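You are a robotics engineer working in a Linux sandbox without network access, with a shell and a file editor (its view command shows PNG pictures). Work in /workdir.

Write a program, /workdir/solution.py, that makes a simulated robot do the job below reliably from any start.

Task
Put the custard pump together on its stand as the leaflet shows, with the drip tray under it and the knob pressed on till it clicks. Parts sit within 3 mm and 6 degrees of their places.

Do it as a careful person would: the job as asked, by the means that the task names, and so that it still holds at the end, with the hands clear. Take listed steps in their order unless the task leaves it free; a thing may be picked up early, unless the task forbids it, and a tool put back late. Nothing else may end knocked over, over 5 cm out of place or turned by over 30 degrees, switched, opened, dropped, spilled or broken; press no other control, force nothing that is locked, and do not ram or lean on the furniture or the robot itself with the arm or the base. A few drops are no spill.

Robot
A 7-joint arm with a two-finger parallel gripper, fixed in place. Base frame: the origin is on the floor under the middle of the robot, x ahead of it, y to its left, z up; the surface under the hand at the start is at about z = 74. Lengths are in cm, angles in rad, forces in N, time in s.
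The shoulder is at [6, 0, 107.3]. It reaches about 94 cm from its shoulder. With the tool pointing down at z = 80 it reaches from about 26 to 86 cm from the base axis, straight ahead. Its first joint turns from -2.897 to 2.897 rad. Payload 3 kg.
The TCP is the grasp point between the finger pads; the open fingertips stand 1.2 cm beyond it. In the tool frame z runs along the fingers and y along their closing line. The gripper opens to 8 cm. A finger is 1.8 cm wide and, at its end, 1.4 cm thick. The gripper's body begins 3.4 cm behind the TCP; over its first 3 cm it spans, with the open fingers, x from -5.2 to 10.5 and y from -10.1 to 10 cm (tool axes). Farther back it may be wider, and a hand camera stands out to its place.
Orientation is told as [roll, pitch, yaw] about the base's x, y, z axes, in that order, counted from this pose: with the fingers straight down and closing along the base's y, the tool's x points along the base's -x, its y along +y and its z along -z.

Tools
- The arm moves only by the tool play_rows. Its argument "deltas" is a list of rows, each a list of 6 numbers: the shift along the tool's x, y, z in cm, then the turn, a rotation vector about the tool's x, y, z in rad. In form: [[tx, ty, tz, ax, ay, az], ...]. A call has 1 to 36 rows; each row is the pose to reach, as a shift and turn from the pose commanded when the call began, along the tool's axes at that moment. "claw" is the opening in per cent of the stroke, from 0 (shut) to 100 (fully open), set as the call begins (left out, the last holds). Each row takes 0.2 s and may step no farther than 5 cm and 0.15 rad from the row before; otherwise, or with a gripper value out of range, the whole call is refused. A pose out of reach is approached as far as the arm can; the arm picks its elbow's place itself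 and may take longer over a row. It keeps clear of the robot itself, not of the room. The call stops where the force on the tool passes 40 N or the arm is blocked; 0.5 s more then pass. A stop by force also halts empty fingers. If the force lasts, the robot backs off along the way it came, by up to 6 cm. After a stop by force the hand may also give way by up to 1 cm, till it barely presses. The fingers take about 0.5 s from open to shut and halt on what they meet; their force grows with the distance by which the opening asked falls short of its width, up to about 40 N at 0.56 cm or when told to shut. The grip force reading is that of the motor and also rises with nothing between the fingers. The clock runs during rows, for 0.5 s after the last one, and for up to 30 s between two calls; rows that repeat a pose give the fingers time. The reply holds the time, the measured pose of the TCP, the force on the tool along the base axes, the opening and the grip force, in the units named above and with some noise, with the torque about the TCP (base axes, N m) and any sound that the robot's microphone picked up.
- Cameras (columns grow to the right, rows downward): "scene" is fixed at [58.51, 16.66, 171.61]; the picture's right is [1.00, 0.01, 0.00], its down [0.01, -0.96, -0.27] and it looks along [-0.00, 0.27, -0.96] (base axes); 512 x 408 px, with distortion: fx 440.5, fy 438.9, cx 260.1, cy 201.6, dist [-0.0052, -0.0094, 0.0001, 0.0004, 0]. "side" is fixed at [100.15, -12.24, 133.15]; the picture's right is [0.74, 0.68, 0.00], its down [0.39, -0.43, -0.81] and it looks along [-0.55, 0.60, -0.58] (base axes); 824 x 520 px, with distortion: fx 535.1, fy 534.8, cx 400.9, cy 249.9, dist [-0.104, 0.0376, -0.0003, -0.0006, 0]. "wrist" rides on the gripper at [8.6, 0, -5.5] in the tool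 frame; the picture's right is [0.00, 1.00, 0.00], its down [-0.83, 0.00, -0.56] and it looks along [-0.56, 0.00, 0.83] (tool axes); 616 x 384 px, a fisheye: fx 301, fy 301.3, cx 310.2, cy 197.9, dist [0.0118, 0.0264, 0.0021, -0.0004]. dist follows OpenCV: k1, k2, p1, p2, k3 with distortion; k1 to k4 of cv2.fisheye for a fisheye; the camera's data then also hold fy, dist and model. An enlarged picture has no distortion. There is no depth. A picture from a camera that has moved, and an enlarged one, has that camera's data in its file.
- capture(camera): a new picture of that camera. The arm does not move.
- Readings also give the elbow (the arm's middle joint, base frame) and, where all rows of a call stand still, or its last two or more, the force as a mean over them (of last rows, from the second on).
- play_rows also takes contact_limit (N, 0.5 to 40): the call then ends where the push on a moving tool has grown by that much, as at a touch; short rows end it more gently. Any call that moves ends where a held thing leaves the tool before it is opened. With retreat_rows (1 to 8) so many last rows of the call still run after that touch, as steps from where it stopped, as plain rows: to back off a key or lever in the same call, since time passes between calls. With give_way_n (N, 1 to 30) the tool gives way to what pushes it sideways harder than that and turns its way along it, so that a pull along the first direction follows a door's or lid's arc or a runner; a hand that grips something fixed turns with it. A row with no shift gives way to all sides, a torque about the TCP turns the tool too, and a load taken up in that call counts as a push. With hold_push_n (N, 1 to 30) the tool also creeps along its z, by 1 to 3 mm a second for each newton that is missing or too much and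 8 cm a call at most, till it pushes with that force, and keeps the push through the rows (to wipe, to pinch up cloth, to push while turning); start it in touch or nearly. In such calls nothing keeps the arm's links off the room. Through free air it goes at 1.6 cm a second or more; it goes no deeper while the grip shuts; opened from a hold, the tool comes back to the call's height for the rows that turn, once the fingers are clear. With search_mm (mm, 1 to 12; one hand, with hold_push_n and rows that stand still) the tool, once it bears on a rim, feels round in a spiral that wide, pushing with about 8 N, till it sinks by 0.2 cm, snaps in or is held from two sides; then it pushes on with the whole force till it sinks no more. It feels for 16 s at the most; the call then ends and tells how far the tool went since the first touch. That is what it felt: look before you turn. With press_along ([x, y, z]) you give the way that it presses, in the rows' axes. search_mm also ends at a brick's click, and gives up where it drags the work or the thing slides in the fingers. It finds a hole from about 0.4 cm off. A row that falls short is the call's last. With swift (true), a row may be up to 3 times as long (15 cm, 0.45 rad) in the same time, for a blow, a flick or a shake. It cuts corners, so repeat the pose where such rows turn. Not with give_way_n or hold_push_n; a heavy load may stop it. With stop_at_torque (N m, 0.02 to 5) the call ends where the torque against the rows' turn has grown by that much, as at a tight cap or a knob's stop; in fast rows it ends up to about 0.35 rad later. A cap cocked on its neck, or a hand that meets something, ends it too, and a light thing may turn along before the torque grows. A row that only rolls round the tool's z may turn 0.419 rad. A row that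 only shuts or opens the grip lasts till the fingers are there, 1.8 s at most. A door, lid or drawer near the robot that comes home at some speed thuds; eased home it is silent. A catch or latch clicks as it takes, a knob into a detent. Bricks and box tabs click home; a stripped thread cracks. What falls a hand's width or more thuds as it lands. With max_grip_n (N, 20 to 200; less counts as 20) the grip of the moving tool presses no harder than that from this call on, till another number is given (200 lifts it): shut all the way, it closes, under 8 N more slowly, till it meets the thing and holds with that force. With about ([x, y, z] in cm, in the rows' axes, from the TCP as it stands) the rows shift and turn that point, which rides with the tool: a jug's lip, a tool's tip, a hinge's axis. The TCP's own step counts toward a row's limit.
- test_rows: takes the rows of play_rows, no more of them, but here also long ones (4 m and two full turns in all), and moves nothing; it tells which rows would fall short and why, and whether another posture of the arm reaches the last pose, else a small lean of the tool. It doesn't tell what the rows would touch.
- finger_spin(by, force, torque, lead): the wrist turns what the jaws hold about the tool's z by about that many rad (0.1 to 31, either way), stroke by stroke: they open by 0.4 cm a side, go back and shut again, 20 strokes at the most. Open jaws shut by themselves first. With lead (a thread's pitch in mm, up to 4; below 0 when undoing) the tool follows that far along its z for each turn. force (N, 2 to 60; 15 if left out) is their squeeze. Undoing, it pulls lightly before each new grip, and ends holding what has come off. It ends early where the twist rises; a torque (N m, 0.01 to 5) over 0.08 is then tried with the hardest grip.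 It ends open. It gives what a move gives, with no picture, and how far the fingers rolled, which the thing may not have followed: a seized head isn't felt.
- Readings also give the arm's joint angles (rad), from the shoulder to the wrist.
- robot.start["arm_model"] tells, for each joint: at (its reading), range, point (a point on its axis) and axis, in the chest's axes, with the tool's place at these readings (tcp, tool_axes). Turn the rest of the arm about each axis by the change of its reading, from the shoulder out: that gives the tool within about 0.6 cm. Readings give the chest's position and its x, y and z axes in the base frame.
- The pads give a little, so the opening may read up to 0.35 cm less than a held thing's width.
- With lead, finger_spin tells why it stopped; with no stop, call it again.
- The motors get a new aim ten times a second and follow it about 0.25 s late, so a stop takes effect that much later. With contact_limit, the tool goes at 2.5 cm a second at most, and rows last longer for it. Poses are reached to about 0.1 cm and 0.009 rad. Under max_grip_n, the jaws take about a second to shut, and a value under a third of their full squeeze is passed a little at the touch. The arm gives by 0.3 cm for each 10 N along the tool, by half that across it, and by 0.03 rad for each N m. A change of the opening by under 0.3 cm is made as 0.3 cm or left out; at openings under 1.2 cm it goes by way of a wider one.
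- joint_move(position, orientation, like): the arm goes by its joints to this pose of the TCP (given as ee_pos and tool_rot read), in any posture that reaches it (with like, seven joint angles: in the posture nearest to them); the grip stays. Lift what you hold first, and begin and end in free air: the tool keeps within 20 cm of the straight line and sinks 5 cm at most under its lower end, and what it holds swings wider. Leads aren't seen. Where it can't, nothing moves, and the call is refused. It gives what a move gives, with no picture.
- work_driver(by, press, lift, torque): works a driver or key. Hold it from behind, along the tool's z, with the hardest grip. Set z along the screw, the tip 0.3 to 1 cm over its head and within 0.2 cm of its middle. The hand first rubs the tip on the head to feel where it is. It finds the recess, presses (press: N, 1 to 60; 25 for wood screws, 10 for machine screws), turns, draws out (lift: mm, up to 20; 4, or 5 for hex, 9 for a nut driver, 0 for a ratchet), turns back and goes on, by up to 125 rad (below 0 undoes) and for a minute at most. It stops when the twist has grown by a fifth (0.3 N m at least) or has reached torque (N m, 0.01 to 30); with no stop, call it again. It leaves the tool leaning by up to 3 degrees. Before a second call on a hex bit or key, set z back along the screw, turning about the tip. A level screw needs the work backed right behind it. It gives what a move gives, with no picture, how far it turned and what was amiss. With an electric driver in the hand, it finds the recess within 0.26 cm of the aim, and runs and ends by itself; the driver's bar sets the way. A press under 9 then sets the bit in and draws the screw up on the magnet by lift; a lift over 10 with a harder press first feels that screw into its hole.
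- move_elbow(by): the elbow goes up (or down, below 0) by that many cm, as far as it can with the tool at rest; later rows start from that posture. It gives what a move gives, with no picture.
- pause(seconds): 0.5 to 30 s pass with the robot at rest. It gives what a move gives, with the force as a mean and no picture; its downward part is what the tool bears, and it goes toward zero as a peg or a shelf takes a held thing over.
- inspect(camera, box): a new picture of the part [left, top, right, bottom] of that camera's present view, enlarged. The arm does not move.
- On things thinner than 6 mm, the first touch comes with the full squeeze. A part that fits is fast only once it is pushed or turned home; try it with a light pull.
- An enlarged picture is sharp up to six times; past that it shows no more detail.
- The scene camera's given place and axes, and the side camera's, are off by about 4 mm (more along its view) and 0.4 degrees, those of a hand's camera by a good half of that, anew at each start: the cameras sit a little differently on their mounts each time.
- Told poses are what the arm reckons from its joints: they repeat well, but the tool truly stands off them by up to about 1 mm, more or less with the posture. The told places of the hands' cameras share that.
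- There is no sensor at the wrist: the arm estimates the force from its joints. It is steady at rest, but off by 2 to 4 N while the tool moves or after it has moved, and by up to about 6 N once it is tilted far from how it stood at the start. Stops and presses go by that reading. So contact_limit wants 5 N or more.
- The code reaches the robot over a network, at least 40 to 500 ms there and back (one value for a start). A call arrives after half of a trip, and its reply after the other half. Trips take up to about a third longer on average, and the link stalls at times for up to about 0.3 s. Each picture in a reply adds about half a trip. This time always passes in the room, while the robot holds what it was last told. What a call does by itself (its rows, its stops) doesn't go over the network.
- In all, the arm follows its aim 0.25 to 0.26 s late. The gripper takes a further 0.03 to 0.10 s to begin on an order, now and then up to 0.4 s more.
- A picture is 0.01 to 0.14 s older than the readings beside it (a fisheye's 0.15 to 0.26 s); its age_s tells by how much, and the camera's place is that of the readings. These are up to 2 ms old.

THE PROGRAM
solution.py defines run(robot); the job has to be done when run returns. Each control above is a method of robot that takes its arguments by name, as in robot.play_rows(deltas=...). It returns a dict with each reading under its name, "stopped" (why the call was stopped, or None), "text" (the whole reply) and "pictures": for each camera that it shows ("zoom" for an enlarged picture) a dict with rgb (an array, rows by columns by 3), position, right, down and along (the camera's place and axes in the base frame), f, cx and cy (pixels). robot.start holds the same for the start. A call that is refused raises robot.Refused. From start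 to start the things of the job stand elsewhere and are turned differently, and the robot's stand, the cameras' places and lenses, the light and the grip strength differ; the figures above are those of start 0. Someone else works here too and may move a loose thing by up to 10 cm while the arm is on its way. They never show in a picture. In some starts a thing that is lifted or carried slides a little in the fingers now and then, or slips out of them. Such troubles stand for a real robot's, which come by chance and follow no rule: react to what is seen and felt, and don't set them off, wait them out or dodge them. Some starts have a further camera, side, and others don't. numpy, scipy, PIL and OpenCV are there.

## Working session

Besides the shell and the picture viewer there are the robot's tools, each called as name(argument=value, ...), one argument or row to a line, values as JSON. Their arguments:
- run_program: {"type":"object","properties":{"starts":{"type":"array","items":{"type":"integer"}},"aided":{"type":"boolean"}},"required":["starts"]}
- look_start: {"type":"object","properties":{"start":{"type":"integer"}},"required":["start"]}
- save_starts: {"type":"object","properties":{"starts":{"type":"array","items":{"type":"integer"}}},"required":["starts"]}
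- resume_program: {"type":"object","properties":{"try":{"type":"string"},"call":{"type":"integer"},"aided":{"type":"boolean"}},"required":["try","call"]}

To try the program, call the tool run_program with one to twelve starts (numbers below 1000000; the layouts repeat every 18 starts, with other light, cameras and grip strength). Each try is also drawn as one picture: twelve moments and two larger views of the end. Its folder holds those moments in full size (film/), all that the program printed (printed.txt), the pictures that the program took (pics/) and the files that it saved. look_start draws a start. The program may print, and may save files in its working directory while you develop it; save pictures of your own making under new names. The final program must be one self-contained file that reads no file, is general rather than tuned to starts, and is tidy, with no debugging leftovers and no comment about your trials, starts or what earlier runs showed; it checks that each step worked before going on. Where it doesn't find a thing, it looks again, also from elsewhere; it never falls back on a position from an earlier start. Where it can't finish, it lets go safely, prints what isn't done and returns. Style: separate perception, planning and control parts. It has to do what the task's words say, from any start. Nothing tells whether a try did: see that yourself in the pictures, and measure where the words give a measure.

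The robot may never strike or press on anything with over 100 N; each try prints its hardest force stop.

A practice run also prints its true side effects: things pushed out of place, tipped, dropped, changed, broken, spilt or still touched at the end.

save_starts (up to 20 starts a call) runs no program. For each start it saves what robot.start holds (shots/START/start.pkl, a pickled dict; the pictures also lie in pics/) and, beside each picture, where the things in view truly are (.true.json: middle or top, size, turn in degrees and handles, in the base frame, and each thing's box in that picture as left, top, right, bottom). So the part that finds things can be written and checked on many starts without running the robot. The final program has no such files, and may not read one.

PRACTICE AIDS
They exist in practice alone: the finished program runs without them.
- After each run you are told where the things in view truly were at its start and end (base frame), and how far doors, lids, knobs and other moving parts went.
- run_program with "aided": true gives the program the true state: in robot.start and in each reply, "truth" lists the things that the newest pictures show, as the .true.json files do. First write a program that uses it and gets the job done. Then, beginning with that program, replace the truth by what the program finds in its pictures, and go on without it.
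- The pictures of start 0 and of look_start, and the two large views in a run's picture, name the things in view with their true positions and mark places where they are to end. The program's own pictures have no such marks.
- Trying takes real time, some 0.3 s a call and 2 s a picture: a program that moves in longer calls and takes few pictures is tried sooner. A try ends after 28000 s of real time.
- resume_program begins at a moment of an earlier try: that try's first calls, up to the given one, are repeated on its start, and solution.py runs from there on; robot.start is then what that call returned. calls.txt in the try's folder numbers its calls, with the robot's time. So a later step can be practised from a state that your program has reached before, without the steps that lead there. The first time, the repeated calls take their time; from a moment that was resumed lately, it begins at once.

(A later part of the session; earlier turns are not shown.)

```bash
cd /workdir && cat src/i_scout.py src/m_arm.py
```

```text
# ======================================================================================
# Perception: keeping the record of the table true
# ======================================================================================

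class Search:
    """Leads to a missing part as (likeness, point), the points looked at so far and the best fit there."""

    def __init__(self, hints):
        self.hints, self.leads, self.tried, self.best = hints, list(hints), [], Match(None, 0.0)

    def add(self, leads):
        """Takes up the best of some leads; they count for less the farther they are from where the part was."""
        def weighed(likeness, point):
            away = min((np.linalg.norm(point - hint) for _, hint in self.hints), default=0.0)
            return likeness / (1 + (away / 18) ** 2), point

        self.leads += sorted((weighed(*lead) for lead in leads), key=lambda lead: -lead[0])[:3]

    def next_point(self):
        fresh = [lead for lead in self.leads if all(np.linalg.norm(lead[1] - point) > 2.0 for point in self.tried)]
        if not fresh:
            return None
        self.tried.append(max(fresh, key=lambda lead: lead[0])[1])
        return self.tried[-1]


class Scout:
    """Takes the arm where the cameras can see, and writes what they show into the table's record."""

    def __init__(self, robot, arm):
        self.arm, self.eyes = arm, Eyes(robot, arm)
        self.table = Table(TABLE_LEVEL, {}, [], [])
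        self.examined, self.missed, self.regrips = set(), {}, Counter()
        self.calibrated = False

    def solids(self, without):
        """What may hide a thing from the hand camera."""
        load = self.arm.load
        held = [] if load is None or load.kind is without else [(load.kind.shape, self.arm.tool @ load.place)]
        return self.table.solids([without]) + held

    def find_stand(self):
        """Finds the stand and the leaflet behind it, if need be after turning the arm aside."""
        azimuth, radius, height, *rest = to_polar(self.arm.aim)
        for aside in (0, -0.5, 0.5):
            if aside:
                self.arm.swing([from_polar([azimuth + aside, min(radius, 38), max(height, TABLE_LEVEL + 32), *rest])])
            for camera in self.eyes.fixed:
                lens = self.eyes.lens(camera)
                middle = lens.eye + lens.camera[:3, 2] * (TABLE_LEVEL - lens.eye[2]) / lens.camera[2, 2]
                place = self.eyes.find(camera, self.eyes.overview(camera, middle, 55, []), STAND)
                if place is not None:
                    leaflet = self.eyes.overview(camera, place[:3, 3], 48, []).find_leaflet(place[:3, 3])
                    self.table.places[STAND] = place
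                    self.table.others.append((LEAFLET, leaflet.place))
                    return
        raise Impasse("the stand is not to be seen")

    def viewpoints(self):
        """Brings the arm to one place after another, and names the cameras to look with from each."""
        for tool in parking_poses(self.table, self.eyes.lens("scene").eye):
            self.arm.travel(self.table, tool)
            yield self.eyes.fixed
        for tool in lookouts(self.table):
            self.arm.travel(self.table, tool)
            yield ["wrist"]

    def survey(self, doubtful=None):
        """Finds the loose parts. A doubtful one, or one that stands nowhere, is looked at closely."""
        table = self.table
        self.examined.discard(doubtful)
        found = {kind for kind in table.places if kind is STAND or kind in table.fitted
                 or kind in self.examined or kind in STEPS and kind is not doubtful and table.on_pump(kind)}
        searches = {kind: Search(table.hints(kind)) for kind in STEPS if kind not in found}
        for count, cameras in enumerate(self.viewpoints()):
            if self.arm.opening < STROKE:
                self.arm.set_opening(STROKE)
            if count == 0:
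                self.follow_stand()
            for camera in cameras:
                if any(kind not in found for kind in STEPS):
                    self.look_over(camera, found, searches, doubtful)
            for kind, search in searches.items():
                if kind not in found and (count or kind is doubtful) and self.follow_leads(kind, search):
                    self.note_examined(kind, search, found)
            if all(kind in found for kind in STEPS):
                break
        for kind, search in searches.items():
            if kind not in found and search.best.score > 0.75 * clear_score(kind):
                self.note_examined(kind, search, found)
            elif kind not in found and kind is not table.next_part() and kind in table.places and table.on_pump(kind):
                raise Impasse(f"the {kind.name} was on the pump and cannot be made out")
        table.places = {kind: place for kind, place in table.places.items() if kind in found}
        table.note_ground()

    def note_examined(self, kind, search, found):
        self.table.places[kind] = search.best.place
        self.examined.add(kind)
        found.add(kind)

    def follow_stand(self):
        """Notes where the stand is now, if it has been moved."""
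        before = self.table.places[STAND]
        place = self.eyes.find("scene", self.eyes.overview("scene", before[:3, 3], 30, []), STAND, before)
        if place is not None and gap(place, before)[1] < np.pi / 2:
            self.table.move_stand(place)

    def look_over(self, camera, found, searches, doubtful):
        """Adds what stands in one camera's picture to the things found, and leads to the searches."""
        table = self.table
        solids = [(kind.shape, place) for kind, place in table.places.items() if kind in found and kind is not RING]
        overview = self.eyes.overview(camera, table.centre(), 46, solids + table.others)
        for kind in FINDING_ORDER:
            if kind is HOLDER and len(table.others) == 1:
                self.note_tartlets(overview)
            if kind in found:
                continue
            place = self.eyes.find_in_holder(camera, table.places[HOLDER]) if kind is PLUNGER and HOLDER in found else None
            if place is not None:
                table.places[HOLDER] = place @ pose(-POCKET)
            else:
                place = self.eyes.find(camera, overview, kind, table.places.get(kind))
            if place is not None and kind is doubtful:
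                searches[kind].leads.append((1.0, place[:3, 3]))
            elif place is not None:
                table.places[kind] = place
                found.add(kind)
                if kind is not RING:
                    overview.cover(kind.shape, place)
        for kind, search in searches.items():
            if kind not in found:
                strays = overview.strays(kind, Built(*solids), self.eyes.lens(camera) if camera in self.eyes.fixed else None)
                search.add([lead for lead in strays if table.may_hold(lead[1])])

    def note_tartlets(self, overview):
        for match in overview.find(TARTLET, 6):
            if match.score > TARTLET.look.least:
                self.table.others += [(TARTLET.shape, match.place), (UNDER_TARTLET, match.place)]
                overview.cover(TARTLET.shape, match.place)

    def follow_leads(self, kind, search):
        """Examines the two best leads; True once a fit leaves no doubt, or little while other leads came to nothing."""
        for _ in range(2):
            if (point := search.next_point()) is not None:
                search.best = best_of([search.best, self.examine(kind, point)])
            if search.best.score > clear_score(kind) * max(1.05 - 0.08 * len(search.tried), 0.75):
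                return True
        return False

    def examine(self, kind, point):
        """Looks from two sides for a part that may rest in any way near a point."""
        table, views = self.table.doubting(kind), []
        reach = np.linalg.norm(skeleton(kind.shape) - kind.rest.anchor * UP, axis=1).max() + 3
        for tool in viewing_poses(table, kind, point, self.arm.opening, self.eyes.hand_lens):
            self.arm.travel(table, tool)
            views.append(self.eyes.zoom("wrist", [point + UP], reach, table.solids()))
        return measure_fallen(views, kind, point, table.level) if views else Match(None, 0.0)

    def calibrate(self):
        """Finds the hand camera's mount from views of a big round part from several sides."""
        table = self.table
        plans = {kind: calibration_poses(table, kind) for kind in (LID, SIEVE) if kind in table.places}
        if not plans:
            raise Trouble("neither the lid nor the sieve is to be seen")
        kind = min(plans, key=lambda kind: sum(min(choice.cost, 20) for choice in plans[kind]))
        views, places = [], [table.places[kind]]
        for choice in plans[kind]:
            if choice.tools is not None:
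                self.arm.travel(table, choice.tools[0])
                views.append(self.eyes.close("wrist", kind.shape, places[-1], 1.8, self.solids(kind)))
                match = locate(views[-1], kind.shape, places[-1:], 1.8, np.array([1, 1, 0.3, 0, 0, 0]))
                if match.score < 0.2:
                    raise Trouble(f"the {kind.name} is not where it was")
                places.append(match.place)
        self.eyes.mounts["wrist"], place, disagreement = calibrate(views, kind.shape, places[1:], table.level)
        if disagreement > 0.25:
            self.eyes.mounts["wrist"] = np.eye(4)
            raise Trouble(f"the views of the {kind.name} do not agree")
        shift = (place - table.places[kind])[:3, 3]
        self.eyes.realign("scene", shift)
        table.shift(shift)
        self.calibrated = True

    def fit_resting(self, kind, span):
        place = self.table.places[kind]
        return measure_resting(self.eyes.close("wrist", kind.shape, place, span + 0.4, self.solids(kind)), kind, place, span)

    def look_at(self, kind):
        """Measures a loose part from where the hand is."""
        match = self.fit_resting(kind, 1.2)
        if match.score < clear_score(kind) * (0.5 if kind in self.examined else 1):
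            raise Trouble(f"the {kind.name} is not as it was")
        self.table.places[kind] = match.place

    def check_neighbours(self, measured):
        """Makes sure that nothing has been moved round a thing just measured. No place is doubted twice."""
        view = self.eyes.whole("wrist")
        for kind, place in self.table.without(measured).places.items():
            if kind in self.table.fitted or (kind in self.missed and same_place(kind, place, self.missed[kind])):
                continue
            view.screens = Built(*self.solids(kind), *finger_screens(self.arm.width, self.arm.tool))
            if is_gone(view, kind, place):
                self.missed[kind] = place
                self.examined.discard(kind)
                raise Trouble(f"the {kind.name} is not where it was")

    def measure_base(self, kind):
        """Measures what a part goes on. If that is not in its place, it no longer counts as fitted."""
        table, base = self.table, self.table.base_of(kind)
        if base is PLUNGER:
            view = self.eyes.zoom("wrist", [table.mouth(kind), table.mouth(kind) - 4 * UP], 2.0, self.solids(base))
            match = measure_rod(view, table.places[base])
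        else:
            match = self.fit_resting(base, 1.2 if base is STAND else 0.6)
        if match.score < 0.15:
            if base in table.fitted:
                del table.fitted[table.fitted.index(base):]
            raise Trouble(f"the {base.name} is not where it was")
        if base is STAND:
            table.move_stand(match.place)
        else:
            table.places[base] = match.place

    def check_load(self):
        """Makes sure that the part is in the hand, and notes where if it has slid.

        The black knob need not show its edges: in the hand's shadow only the fingers' opening tells of it.
        """
        load, tool = self.arm.load, self.arm.tool
        view = self.eyes.close("wrist", load.kind.shape, tool @ load.place, 1.5)
        load.lost = load.hold.squeeze_to > 0 and not ring_is_near(view, tool @ load.place)
        if not self.arm.holding():
            raise Trouble(f"the {load.kind.name} has slipped out of the fingers")
        match = measure_held(view, load, tool)
        seen = Match(inverse(tool) @ match.place, match.score)
        least = (0.12 if load.seen is None else 0.45 * load.seen.score) / (1 + self.regrips[load.kind])
        if seen.score < least and load.kind is not KNOB:
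            self.regrips[load.kind] += 1
            raise Trouble(f"the {load.kind.name} is not in the fingers as it should be")
        if load.seen is None:
            load.seen = seen
        elif np.any(np.greater(gap(load.seen.place, seen.place), (0.15, 0.025))):
            load.place, load.seen = seen.place @ inverse(load.seen.place) @ load.place, seen

    def seated(self, kind):
        """Looks whether a part is home, and if so notes it there."""
        table, seat = self.table, self.table.seat(kind)
        if kind is SPRING:
            barrel = table.places[BARREL]
            home = spring_is_in(self.eyes.close("wrist", BARREL.shape, barrel, 1.0), barrel)
        else:
            match = measure_seated(self.eyes.close("wrist", kind.shape, seat, 1.5, self.solids(kind)), kind, seat)
            home = (match.score > (0.2 if kind in (SIEVE, LID) else 0.28) and np.linalg.norm((match.place - seat)[:3, 3]) < 0.3
                    and lean(match.place) < (0.16 if kind is PLUNGER else 0.06))
            seat = match.place if kind is PLUNGER else seat
        if home:
            table.places[kind] = seat
        return home


# ======================================================================================
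# Control: the arm and its gripper
# ======================================================================================

class Arm:
    """Moves the tool through poses given in the base frame."""

    ROW_TURN = 0.1
    ROWS = 28

    def __init__(self, robot):
        self.robot, self.opening, self.load, self.clicked = robot, STROKE, None, False
        self._note(robot.start)
        self.aim = self.tool

    def _note(self, reply):
        self.reply, self.width = reply, reply["gripper_width"]
        self.tool = pose(reply["ee_pos"], Rotation.from_euler("xyz", reply["tool_rot"]).as_matrix() @ DOWNWARD)
        self.clicked |= any(line.startswith("heard") and ("snap" in line or "click" in line)
                            for line in reply["text"].splitlines())

    def _halt(self):
        reason = self.reply["stopped"] or "out of reach"
        return Trouble(f"the arm stopped on its way ({reason})", weight=6 if "force" in reason else 2)

    def lag(self):
        """By how much the tool stands beside its aim; added to the next aim, it makes up for that."""
        return (self.aim - self.tool)[:3, 3] * [1, 1, 0]

    def holding(self):
        load = self.load
        return load is not None and not load.lost and self.width > max(0.5 * load.hold.width, 0.12) - 0.05

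    def play(self, tools, **options):
        """Plays one row for each pose; tells whether the last was reached without a stop."""
        rows = [np.r_[step[:3, 3], turn_vector(step)].tolist() for step in inverse(self.aim) @ np.array(tools)]
        self._note(self.robot.play_rows(deltas=rows, **options))
        distance, angle = gap(tools[-1], self.tool)
        ended = self.reply["stopped"] or "out of reach" in self.reply["text"]
        self.aim = self.tool if ended else tools[-1]
        if self.load is not None and "left the tool" in (self.reply["stopped"] or ""):
            self.load.lost = True
            raise Trouble(f"the {self.load.kind.name} has slipped out of the fingers")
        return not ended and distance < 1.0 and angle < 0.06

    def follow(self, tools, stride=3.5, **options):
        """Goes through the poses at `stride` a row, easing in and out; False if something stopped it."""
        tools = [self.aim, *tools]
        sizes = [max(distance / stride, angle / self.ROW_TURN, 1e-6) for distance, angle in map(gap, tools, tools[1:])]
        marks = np.r_[0, np.cumsum(sizes)]
        ends = np.linspace(0, marks[-1], int(marks[-1] / self.ROWS) + 2)
        for begin, end in zip(ends, ends[1:]):
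            count = int(end - begin) + (3 if stride > 1 else 1)
            speeds = np.minimum(np.minimum(np.arange(1, count + 1), np.arange(count, 0, -1)), 3 if stride > 1 else 1)
            spots = np.interp(begin + (end - begin) * np.cumsum(speeds) / speeds.sum(), marks, np.arange(len(marks)))
            indices = np.minimum(np.int32(spots), len(tools) - 2)
            rows = [blend(tools[index], tools[index + 1], spot - index) for index, spot in zip(indices, spots)]
            if not self.play(rows + rows[-1:], **options):
                return False
        return True

    def move(self, tools, stride=3.5):
        if not self.follow(tools, stride):
            raise self._halt()

    def feel(self, goal, stride=0.45, limit=7):
        """Moves slowly toward a pose until it is there or held up; tells by how much it fell short."""
        way, short = unit((goal - self.aim)[:3, 3]), np.inf
        while True:
            unstopped = self.follow([goal], stride, contact_limit=limit)
            before, short = short, (goal - self.tool)[:3, 3] @ way
            if unstopped or short < 0.12 or before - short < 0.12:
                return short

    def press_until_click(self):
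        """Presses down, harder each time, until a click has been heard."""
        for force in (20, 30, 36):
            if not self.clicked:
                self.follow([shifted(self.aim, -2.4 * UP)], 0.15, contact_limit=force)

    def stop_pressing(self):
        self.rise(max(self.tool[2, 3] - self.aim[2, 3], 0) + 0.04, 0.3)

    def rise(self, height, stride=1.5):
        self.move(within_reach([shifted(self.aim, height * UP)], min(0.8, Posture(self.aim[None]).spare[0])), stride)

    def set_opening(self, opening):
        self.opening = min(opening, STROKE)
        self.play([self.aim], claw=100 * self.opening / STROKE)

    def grip(self, opening):
        """Shuts the fingers; a soft part, which is not squeezed fully, gets time to spring back."""
        self.play([self.aim] * (6 if opening else 1), claw=100 * opening / STROKE)
        self.opening = self.width

    def swing(self, tools):
        """Goes along the poses by the joints, in short moves that each end with the elbow on top."""
        joints = Posture(np.array([self.aim, *tools])).joints
        bent = np.r_[0, np.cumsum(np.abs(np.diff(joints[:, 1:6], axis=0)).max(axis=1))]
        stops = np.searchsorted(bent, np.linspace(0, bent[-1], int(bent[-1] / 0.45) + 2)[1:-1])
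        drifted = [0] if abs(self.reply["joint angles"][2]) > 0.45 else []
        done = 0
        for index in [*drifted, *stops, len(tools)]:
            goal = tools[index - 1] if index else self.aim
            try:
                self._note(self.robot.joint_move(
                    position=goal[:3, 3].tolist(), like=joints[index].tolist(),
                    orientation=Rotation.from_matrix(goal[:3, :3] @ DOWNWARD).as_euler("xyz").tolist()))
                self.aim = self.tool
            except self.robot.Refused:
                self.move([*tools[done:index], goal])
            if self.reply["stopped"]:
                raise self._halt()
            done = index

    def travel(self, table, goal):
        """Goes to a pose by a clear route; with a load, smoothly all the way."""
        up, across, down = route(table, self.aim, goal, self.opening, self.load)
        if self.load is not None or len(across) < 5:
            self.move([*up, *across, *down])
            return
        if len(up) > 1:
            self.move(up)
        self.swing(across)
        if len(down) > 1:
            self.move(down)
```

```bash
cd /workdir && cat src/k_plan.py
```

```text
# ======================================================================================
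# Planning: clearances, routes, grasps and ways into the seats
# ======================================================================================

AMPLE = 2.5
HOVER = 4.0
SHORT = 0.25
LOOK_HEIGHT = 7.0
AWKWARD = 18.0
STEEPEST = 1.3
TILTS = np.radians([0, 10, -10, 18, -18, 26, -26, 34, -34, 42, -42, 48, -48])
TRAY_WAYS = [[(0, -7.6, HOVER), (0, -7.6, 0.03), (0, 0.08, 0.03)]] + [
    [(x, y, height + HOVER), (x, y, height), (0, -0.7, height), (0, -0.7, 0.03), (0, 0.08, 0.03)]
    for x, y, height in ((0, -7.2, 1.6), (0, -7.2, 3.0), (7, -0.7, 1.2), (-7, -0.7, 1.2), (7, -0.7, 3.0), (-7, -0.7, 3.0))]


@dataclass
class Choice:
    """Tool poses to pass through and how awkward they are; for a grasp, also the load that it gives."""

    cost: float
    tools: np.ndarray = None
    load: Load = None


def planned(choice, message):
    """The tool poses of a choice; a trouble if there was no way."""
    if choice.tools is None:
        raise Trouble(message, weight=2)
    return choice.tools


def gaps(balls, solids, level):
    """For the table and each solid, and for each pose, the least gap that the balls leave."""
    centres, radii = balls[..., :3], balls[..., 3]
    least = [(centres[..., 2] - radii).min(axis=1) - level]
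    for shape, place in solids:
        middle, half = bounds(shape)
        local = carry(inverse(place), centres)
        near = np.all(np.abs(local - middle) < half + (radii + AMPLE)[..., None], axis=-1)
        room = np.full(radii.shape, AMPLE)
        room[near] = shape.distance(local[near]) - radii[near]
        least.append(room.min(axis=1))
    return np.minimum(least, AMPLE)


def robot_gaps(table, tools, opening, load=None):
    hand = hand_balls(round(opening, 1))
    balls = [placed(hand if load is None else np.vstack([hand, load.balls()]), tools),
             Posture(tools).balls() + [0, 0, 0, 1.0]]
    return gaps(np.concatenate(balls, axis=1), table.obstacles(), table.level)


def strain(tools):
    """How hard each pose is on the arm; infinite where it cannot be taken."""
    posture = Posture(tools)
    roll, bend, twist = posture.joints[:, 4:].T
    tilt = np.arccos(np.clip(-tools[:, 2, 2], -1, 1))
    excess = np.array([(2.5 - posture.spare) / 2.2, (posture.spare - 43) / 4, (np.abs(roll) - 0.95) / 0.3,
                       (-0.3 - bend) / 0.2, (np.abs(twist - TWIST_MIDDLE) - TWIST_SPAN) / 0.2 + 1,
                       (tilt - 0.8) / (STEEPEST - 0.8)]).clip(0)
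    cost = 2 * roll ** 2 + 0.1 * twist ** 2 + 7 * np.sum(excess ** 2, axis=0)
    return np.where(excess.max(axis=0) < 1, cost, np.inf)


def easiest(table, options, opening, load=None):
    """The least awkward of several options, each a series of tool poses; the last poses are checked first."""
    options = np.array(options)
    costs = strain(options.reshape(-1, 4, 4)).reshape(options.shape[:2]).max(axis=1)
    room = np.full((len(table.obstacles()) + 1, len(options)), AMPLE)
    for step in reversed(range(options.shape[1])):
        possible = np.isfinite(costs)
        if not possible.any():
            return Choice(np.inf)
        room[:, possible] = np.minimum(room[:, possible], robot_gaps(table, options[possible, step], opening, load))
        costs[room.min(axis=0) < 0] = np.inf
    costs += np.sum(np.maximum(1.8 - room, 0) ** 2, axis=0)
    return Choice(costs.min(), options[costs.argmin()] if np.isfinite(costs.min()) else None)


def within_reach(tools, spare=0.8):
    """The poses, drawn toward the robot as far as needed."""
    tools = np.array(tools)
    for _ in range(4):
        lacking = np.maximum(spare - Posture(tools).spare, 0)[:, None]
        tools[:, :3, 3] -= lacking * unit((tools[:, :3, 3] - SHOULDER) * [1, 1, 0])
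    return tools


def to_polar(tool):
    """Azimuth, radius, height, two angles of lean and the wrist's twist."""
    offset = tool[:3, 3] - SHOULDER
    local = turn(-heading(offset) * UP) @ tool[:3, :3]
    swing = turn_onto(-UP, local[:, 2])
    twist, joint = -heading(-(swing.T @ local)[:, 0]), Posture(tool[None]).joints[0, 6]
    return np.r_[heading(offset), np.hypot(*offset[:2]), tool[2, 3], turn_vector(swing)[:2],
                 joint + wrap(twist - joint)]


def from_polar(values):
    azimuth, radius, height, lean_x, lean_y, twist = values
    spin = turn(azimuth * UP)
    return pose(SHOULDER * [1, 1, 0] + spin @ [radius, 0, height],
                spin @ turn([lean_x, lean_y, 0]) @ tool_rotation(-twist))


def route(table, start, goal, opening, load=None):
    """Three legs of tool poses from start to goal: up as far as needed, round the robot's axis, and down."""
    first, last = to_polar(start), to_polar(goal)
    spare = min(0.8, *Posture(np.array([start, goal])).spare)
    best = Choice(np.inf)
    for detour, rise, pull in sorted((rise + pull, rise, pull) for rise in np.arange(0, 33, 2.5) for pull in (0, 8, 18)):
        if 0.4 * detour >= best.cost:
            break
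        high = [np.r_[end[0], max(end[1] - pull, min(end[1], 38)), max(first[2], last[2]) + rise, end[3:]]
                for end in (first, last)]
        knots = np.array([first, *high, last])
        counts = np.int32(np.linalg.norm(np.diff(knots, axis=0) * [70, 1, 1, 14, 14, 14], axis=1) / 1.8) + 1
        tools = within_reach([start] + [from_polar(near + share * (far - near))
                                        for near, far, count in zip(knots, knots[1:], counts)
                                        for share in np.arange(1, count + 1) / count], spare)
        room = robot_gaps(table, tools, opening, load)
        cost = 0.4 * detour + np.sum((AMPLE - room[1:]) ** 2)
        if np.all(room >= np.minimum(room[:, :1], 0) - 0.05) and cost < best.cost:
            best = Choice(cost, np.split(tools[1:], np.cumsum(counts)[:2]))
    if best.tools is None:
        raise Trouble("there is no clear route for the arm")
    return best.tools


def parking_poses(table, eye):
    """High poses beside the work from which the arm hides little of it from an eye, best first."""
    centre = table.centre()
    points = np.array([centre + (x, y, 0) for x in range(-36, 37, 6) for y in range(-36, 37, 6)
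                       if np.hypot(x, y) < 37 and 40 < np.linalg.norm((centre + (x, y, 0) - SHOULDER)[:2]) < 88])
    azimuths = np.clip(heading(centre - SHOULDER) + np.array([-1.0, -0.7, -0.35, 0, 0.35, 0.7, 1.0]), -1.7, 1.7)
    tools = np.array([from_polar([azimuth, radius, table.level + 32, 0, 0, 0]) for azimuth in azimuths for radius in (32, 42)])
    balls, rays = Posture(tools).balls(), unit(points - eye)
    offsets = balls[:, :, None, :3] - eye
    hides = np.linalg.norm(offsets - dot(offsets, rays) * rays, axis=-1) < balls[:, :, 3:] + 6
    costs = hides.any(axis=1).mean(axis=1) + 0.001 * np.linalg.norm(tools[:, :3, 3] - centre, axis=1)
    first = tools[costs.argmin()]
    return first, tools[np.argmin(costs + (np.linalg.norm(tools[:, :3, 3] - first[:3, 3], axis=1) < 25))]


def lookouts(table):
    """Poses from which the hand camera looks down on the table, part by part."""
    azimuth = heading(table.centre() - SHOULDER)
    return [from_polar([azimuth + aside, 48, table.level + 32, 0, 0, 0]) for aside in (0, 0.4, -0.4)]


def calibration_poses(table, kind):
    """Poses that show a thing to the hand camera from all round and in several parts of its picture."""
    over = table.places[kind][:3, 3] + (LOOK_HEIGHT + 4) * UP
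    azimuth = heading(over - SHOULDER)
    views = ((1.2, 0, 0), (0, 0, 0), (0, 0, 10), (0, 0, -10), (0, -0.45, 0), (-1.6, 0, 0), (-3.1, 0, 0))
    return [easiest(table, [[pose(over + lift * UP, tool_rotation(azimuth - twist, tilt)) @ pose((0, aside, 0))]
                            for lift in (0, 3, 6, 10)], STROKE) for twist, tilt, aside in views]


def viewing_poses(table, kind, point, opening, lens_at):
    """Two poses from which the hand camera sees, from different sides, a part that may rest at a point; best first."""
    over = point + max(2 * bounds(kind.shape)[1][2] + 5, 11) * UP
    points = np.array([carry(place, [1.5, 0, 1]) for place in spun(pose(point), 8)])
    solids, choices = Built(*table.solids()), []
    for yaw in heading(point - SHOULDER) + np.arange(-1.6, 3.3, 0.4):
        tools = within_reach([pose(over + lift * UP, tool_rotation(yaw)) for lift in (0, 4, 8, 13)])
        choice = easiest(table, tools[:, None], opening)
        if np.isfinite(choice.cost):
            lens = lens_at(choice.tools[0])
            unseen = hidden(points, lens.eye, solids, 25.0) | ~lens.shows(lens.project(points), 30)
            choices.append((choice.cost + 30 * unseen.mean(), unit(lens.eye - point), choice.tools[0]))
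    pairs = [(first[0] + second[0] + 25 * first[1] @ second[1], first[2], second[2])
             for first, second in itertools.combinations(sorted(choices, key=lambda choice: choice[0]), 2)]
    return min(pairs, key=lambda pair: pair[0])[1:] if pairs else ()


def tip_reach(tilt):
    """How far below the pads' pivot the fingers end when the tool is tilted."""
    return (FINGERTIP - PAD_PIVOT) * np.cos(tilt) + FINGER_HALF_WIDTH * abs(np.sin(tilt))


def grip_of(hold, tilt, flip):
    """The tool's pose in an upright part's axes. The fingers reach no deeper for a tilt."""
    rotation = tool_rotation(np.pi / 2 * hold.crosswise + flip, tilt)
    return pose(hold.point + (tip_reach(tilt) - FINGERTIP) * UP, rotation) @ pose(-PAD_PIVOT * UP)


def alike(kind, place):
    """The poses in which a part would fill the same room."""
    return [place] if kind is TRAY else spun(place, 24)


def along(tool, offsets, spacing=2.0):
    """The tool shifted through a series of offsets, with poses in between."""
    offsets = np.array(offsets, float)
    points = [offsets[0]] + [near + share * (far - near) for near, far in zip(offsets, offsets[1:])
                             for share in np.linspace(0, 1, int(np.linalg.norm(far - near) / spacing) + 2)[1:]]
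    return np.array([shifted(tool, point) for point in points])


def way_in(table, load):
    """How to bring a held part into its seat: the tool's poses from the hover to the release."""
    kind, seat = load.kind, table.seat(load.kind)
    if load.hold.squeeze_to or (kind is TRAY and load.hold.point != TRAY.hold.point):
        return Choice(np.inf)
    if kind is not TRAY:
        offsets = np.outer([kind.seat.travel + HOVER, kind.seat.drop], UP)
        return easiest(table, [along(goal @ inverse(load.place), offsets, 2.5) for goal in alike(kind, seat)],
                       load.hold.opening)
    tool, best = seat @ inverse(load.place), Choice(np.inf)
    for rank, way in enumerate(TRAY_WAYS):
        offsets = np.array(way) @ seat[:3, :3].T
        tools = along(tool, offsets)
        around = table.without(STAND)
        cost = 5 * (rank > 0) + rank / 2 + easiest(table, [tools], load.hold.opening).cost + easiest(around, [tools], 0.0, load).cost
        if cost < best.cost:
            best = Choice(cost, np.array([shifted(tool, offset) for offset in offsets]))
    return best


def way_out(table, load, tool, on_pump):
    """How to take a part that has just been gripped clear of what it rests on."""
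    if not on_pump or load.kind is not TRAY:
        return within_reach([shifted(tool, (3.5 + on_pump * load.kind.seat.travel) * UP)], 0.3)
    seat = table.seat(TRAY)
    out = carry(inverse(seat), (tool @ load.place)[:3, 3])[1] - TRAY_WAYS[0][0][1]
    return along(tool, [1.5 * UP, 1.5 * UP - out * seat[:3, 1]])


def way_onto(table, kind, opening):
    """How to bring the fingertips down on top of a part in its seat."""
    top = carry(table.seat(kind), kind.shape.height * UP)
    for tilt in TILTS:
        tips = pose((0.05 + FINGER_HALF_WIDTH * abs(np.sin(tilt))) * UP, tool_rotation(0, tilt)) @ pose(-FINGERTIP * UP)
        options = [along(spot @ tips, np.outer([kind.seat.travel + HOVER, 0], UP)) for spot in spun(pose(top), 24)]
        choice = easiest(table.without(kind).without(table.base_of(kind)), options, opening)
        if choice.cost < AWKWARD:
            return choice
    return Choice(np.inf)


def sighting_pose(table, load, opening, hover, lens_at, points):
    """A pose near the hover from which the hand camera sees the points past the held part."""
    back = -unit(hover[:3, 0] * [1, 1, 0])
    best = Choice(np.inf, hover)
    shifts = [away * back + aside * np.cross(UP, back) + lift * UP for away, aside, lift in
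              itertools.product((0, 2, 4, 6, 8, 11, 15), (0, 5, -5, 10, -10, 15, -15), (0, 2.5, 5, 9, 13))]
    for shift in sorted(shifts, key=np.linalg.norm):
        tool, cost = shifted(hover, shift), 0.3 * np.linalg.norm(shift)
        if cost >= best.cost:
            break
        lens = lens_at(tool)
        screens = Built((load.kind.shape, tool @ load.place), *finger_screens(opening, tool))
        cost += 30 * np.mean(hidden(points, lens.eye, screens, 25.0) | ~lens.shows(lens.project(points), 8))
        cost += 20 * max(0.65 - unit(lens.eye - points.mean(axis=0))[2], 0)
        if cost < best.cost and np.isfinite(easiest(table, [[tool]], opening, load).cost):
            best = Choice(cost, tool)
    return best.tools


def way_down(table, load, spot):
    """How to put a held part on the table at a spot; the last bit of the way is left to be felt."""
    if abs(np.pi - lean(load.place) - lean(spot)) > STEEPEST:
        return Choice(np.inf)
    tools = [goal @ inverse(squared(load.place, np.array([0, 1, 0])) if lean(spot) > 0.1 else load.place)
             for goal in alike(load.kind, spot)]
    options = [along(tool, np.outer([HOVER, SHORT], UP)) for tool in tools if tool[2, 2] < 0 and abs(tool[2, 1]) < 0.6]
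    return easiest(table, options, load.hold.opening) if options else Choice(np.inf)


def approach(tool, backward):
    return along(tool, np.outer([LOOK_HEIGHT, 0], backward), 2.5)


def usual_grips(kind, place):
    """For each way to take a part from its top: the price, the load, and the options from the look at it down."""
    standing = is_upright(place)
    for hold, tilt in ((hold, tilt) for hold in (kind.hold, *kind.other_holds) for tilt in ([0] if hold.snug else TILTS)):
        price = (14 * tilt ** 2 + 3 * abs(tilt) if standing else 3 * tilt ** 2 + 3) + 4 * (hold is not kind.hold)
        for flip in (0, np.pi) if any(hold.point[:2]) else (0,):
            grip = grip_of(hold, tilt, flip)
            tools = [spot @ grip for spot in alike(kind, place)]
            yield price, Load(kind, hold, inverse(grip)), [approach(tool, UP if standing else -tool[:3, 2]) for tool in tools]


def fallen_grips(kind, place, level):
    """The same for a part that lies or stands on its head; the fingers close along the table."""
    for tilt, hold, end, side, depth in itertools.product(TILTS, kind.rest.holds, ends(kind, place), (0, np.pi), (1.0, 0.6)):
        yaw = heading(end[:, 2])
        point = carry(squared(end, turn(yaw * UP)[:, 1]), hold.point)
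        bite = min(depth + 0.2 * abs(np.sin(tilt)), point[2] - level - 0.22)
        if bite < 0.27 or (depth < 1 and bite < depth):
            continue
        rotation = tool_rotation(yaw + side + np.pi / 2 * hold.crosswise, tilt)
        tool = pose(point + (tip_reach(tilt) - bite) * UP, rotation) @ pose(-PAD_PIVOT * UP)
        load = Load(kind, hold, inverse(tool) @ end)
        tools = [spot @ inverse(load.place) for spot in spun(end, 12 if lean(end) > np.pi - 0.2 else 1)]
        yield (3 * tilt ** 2 + 6 * max(1 - bite, 0) + 2 * hold.crosswise, load,
               [approach(tool, -tool[:3, 2]) for tool in tools])


def grips(table, kind):
    place = table.places[kind]
    yield from usual_grips(kind, place)
    if not is_upright(place):
        yield from fallen_grips(kind, place, table.level)


def way_to_grip(table, load, options):
    """The easiest of the options; where room is short, with the fingers opened less."""
    for price, hold in ((0, load.hold), (2, load.hold.tight())):
        if (choice := easiest(table, options, hold.opening)).tools is not None:
            return Choice(price + choice.cost, choice.tools, replace(load, hold=hold))
    return Choice(np.inf)


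def possible_loads(table, kind):
    """The ways of holding a loose part that the hand can get to."""
    return filter(None, (way_to_grip(table, load, options).load for _, load, options in grips(table, kind)))


def grasp(table, kind, onward):
    """The best grasp of a loose part; `onward` prices what follows with that load."""
    best, rest = Choice(np.inf), table.without(kind)
    for price, load, options in grips(table, kind):
        if price < best.cost and price + (taking := way_to_grip(table, load, options)).cost < best.cost:
            cost = price + taking.cost + onward(rest, taking.load).cost
            if cost < best.cost:
                best = replace(taking, cost=cost)
    return best


def free_points(table, kind, radius):
    """Points among the things on the table with a radius free round them, nearest and roomiest first."""
    solids = table.without(kind).solids()
    low, high = table.ground.min(axis=0), table.ground.max(axis=0)
    points = np.array([(x, y, table.level) for x in np.arange(low[0], high[0], 2.0) for y in np.arange(low[1], high[1], 2.0)
                       if cv2.pointPolygonTest(table.ground, (float(x), float(y)), True) > 0.4 * radius + 0.5])
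    room = np.min([shape.distance(carry(inverse(place), points + 0.7 * UP)) for shape, place in solids], axis=0)
    reach = np.linalg.norm((points - SHOULDER)[:, :2], axis=1)
    cost = (0.1 * np.linalg.norm(points - table.places[kind][:3, 3], axis=1) + np.maximum(radius + 7 - room, 0)
            + 0.5 * np.maximum(np.abs(reach - 60) - 12, 0))
    chosen = []
    for index in np.argsort(cost):
        if room[index] > radius + 1.5 and all(np.linalg.norm(points[index] - point) > 4.2 for point in chosen):
            chosen.append(points[index])
    return chosen[:16]


def standing_spots(table, kind):
    middle, half = bounds(kind.shape)
    yaws = heading(table.seat(kind)[:, 0]) + np.array([0, 0.9, -0.9] if kind is TRAY else [0])
    return [upright(*point, yaw) @ pose(-middle * [1, 1, 0])
            for point in free_points(table, kind, 0.8 * np.linalg.norm(half[:2])) for yaw in yaws]


def leaning_spots(table, kind, leans):
    """Free places for a part with its axis at one of these leans, in degrees."""
    places = [(point, resting(kind, point, np.radians(angle), yaw))
              for point in free_points(table, kind, 0.6 * bounds(kind.shape)[1].max() + 0.5)
              for angle in leans for yaw in np.arange(12) * np.pi / 6]
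    spots = [shifted(place, (point - middle_of(kind.shape, place)) * [1, 1, 0]) for point, place in places]
    solids = Built(*table.solids([kind]))
    return [spot for spot in spots if solids.distance(carry(spot, skeleton(kind.shape))).min() > 1.2]


def lying_spots(table, kind):
    return leaning_spots(table, kind, [angle for angle in kind.rest.leans if 0 < angle < 120][:1])


def first_spot(table, kind, loads, spots, limit=AWKWARD):
    """The first of the spots on which the part can be put down with one of the loads, or None."""
    rest = table.without(kind)
    return next((spot for spot in spots if any(way_down(rest, load, spot).cost < limit for load in loads)), None)


def way_to_rest(table, load, tool):
    """How to put a held part back, or down where there is room: standing or lying if it can be, else as it hangs."""
    kind, held = load.kind, table.with_place(load.kind, tool @ load.place)
    spot = first_spot(held, kind, [load], [*load.vacated, *standing_spots(held, kind), *lying_spots(held, kind)], np.inf)
    if spot is not None:
        return way_down(table, load, spot)
    reach = max(load.balls()[:, 2].max(), FINGERTIP) + SHORT
    return easiest(table, [along(pose(point, tool_rotation(yaw)), np.outer([reach + HOVER, reach], UP))
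                           for point in free_points(held, kind, 1.0) for yaw in np.arange(12) * np.pi / 6],
                   load.hold.opening, load)


def fitting_cost(table, kind):
    return grasp(table.at_step(kind), kind, way_in).cost


def graspable(table, kind):
    return any(possible_loads(table, kind))


def hinders(table, other, kind, limit):
    """Whether a part would be easier to fit, or could be taken at all, without another."""
    cleared = table.without(other)
    return fitting_cost(cleared, kind) < limit or graspable(cleared, kind) > graspable(table, kind)


def set_aside(table, moved, for_kind, limit=AWKWARD):
    """A spot on which one part stands so that it and another (or the same) are easy to take, or None."""
    loads = list(possible_loads(table, moved))

    def serves(spot):
        afters = (table.with_place(moved, spot @ upright(miss, miss, 0, 0.1 * miss)) for miss in (0.35, -0.35))
        return first_spot(table, moved, loads, [spot]) is not None and all(
            fitting_cost(after, moved) < limit and (moved is for_kind or graspable(after, for_kind)) for after in afters)

    return next(filter(serves, standing_spots(table, moved)), None)


def lay_better(table, kind):
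    """A spot for a fallen part that cannot be stood up in one go, or None.

    It is let go where it rights itself, or toppled if it is on its head, or laid down so that it can be fitted from there.
    """
    loads = list(possible_loads(table, kind))
    if not loads:
        return None
    if lean(table.places[kind]) > 2.2:
        return first_spot(table, kind, loads, leaning_spots(table, kind, (95, 115)))
    spot = first_spot(table, kind, loads, leaning_spots(table, kind, [kind.rest.rights])) if kind.rest.rights else None
    if spot is not None or fitting_cost(table, kind) < AWKWARD + 6 or not (spots := lying_spots(table, kind)):
        return spot
    then = table.at_step(kind).without(kind)
    endings = sorted(((price + way_in(then, load).cost, load) for price, load, _ in fallen_grips(kind, spots[0], table.level)),
                     key=lambda ending: ending[0])[:10]

    def fits_from(spot):
        takes = ((price, load, spot @ inverse(load.place)) for price, load in endings if price < AWKWARD)
        return any(price + easiest(then.with_place(kind, spot), [approach(tool, -tool[:3, 2])], load.hold.opening).cost
                   < AWKWARD + 3 for price, load, tool in takes)

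    return first_spot(table, kind, loads, filter(fits_from, spots))


def preparation(table, kind, limit):
    """The part and spot of a move that should come first if fitting this part is more awkward than a limit, or None."""
    for later in table.loose():
        then = table.at_step(later)
        for other in then.loose()[1:]:
            then = then.without(other)
        if later is not kind and not graspable(then, later) and (spot := set_aside(table, later, later)) is not None:
            return later, spot
    if not is_upright(table.places[kind]):
        if (spot := set_aside(table, kind, kind, limit)) is not None or (spot := lay_better(table, kind)) is not None:
            return kind, spot
    cost = fitting_cost(table, kind)
    if cost < limit + 6 * (not is_upright(table.places[kind])):
        return None
    sites = [table.places[kind][:3, 3], table.seat(kind)[:3, 3]]
    parts = sorted(table.loose(), key=lambda other: np.linalg.norm(sites - table.places[other][:3, 3], axis=1).min())
    for bearable in (limit, min(cost - 4, 2 * limit)):
        for moved in parts:
            if bearable >= limit and (moved is kind or hinders(table, moved, kind, bearable)):
                if (spot := set_aside(table, moved, kind, bearable)) is not None:
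                    return moved, spot
    return None
```

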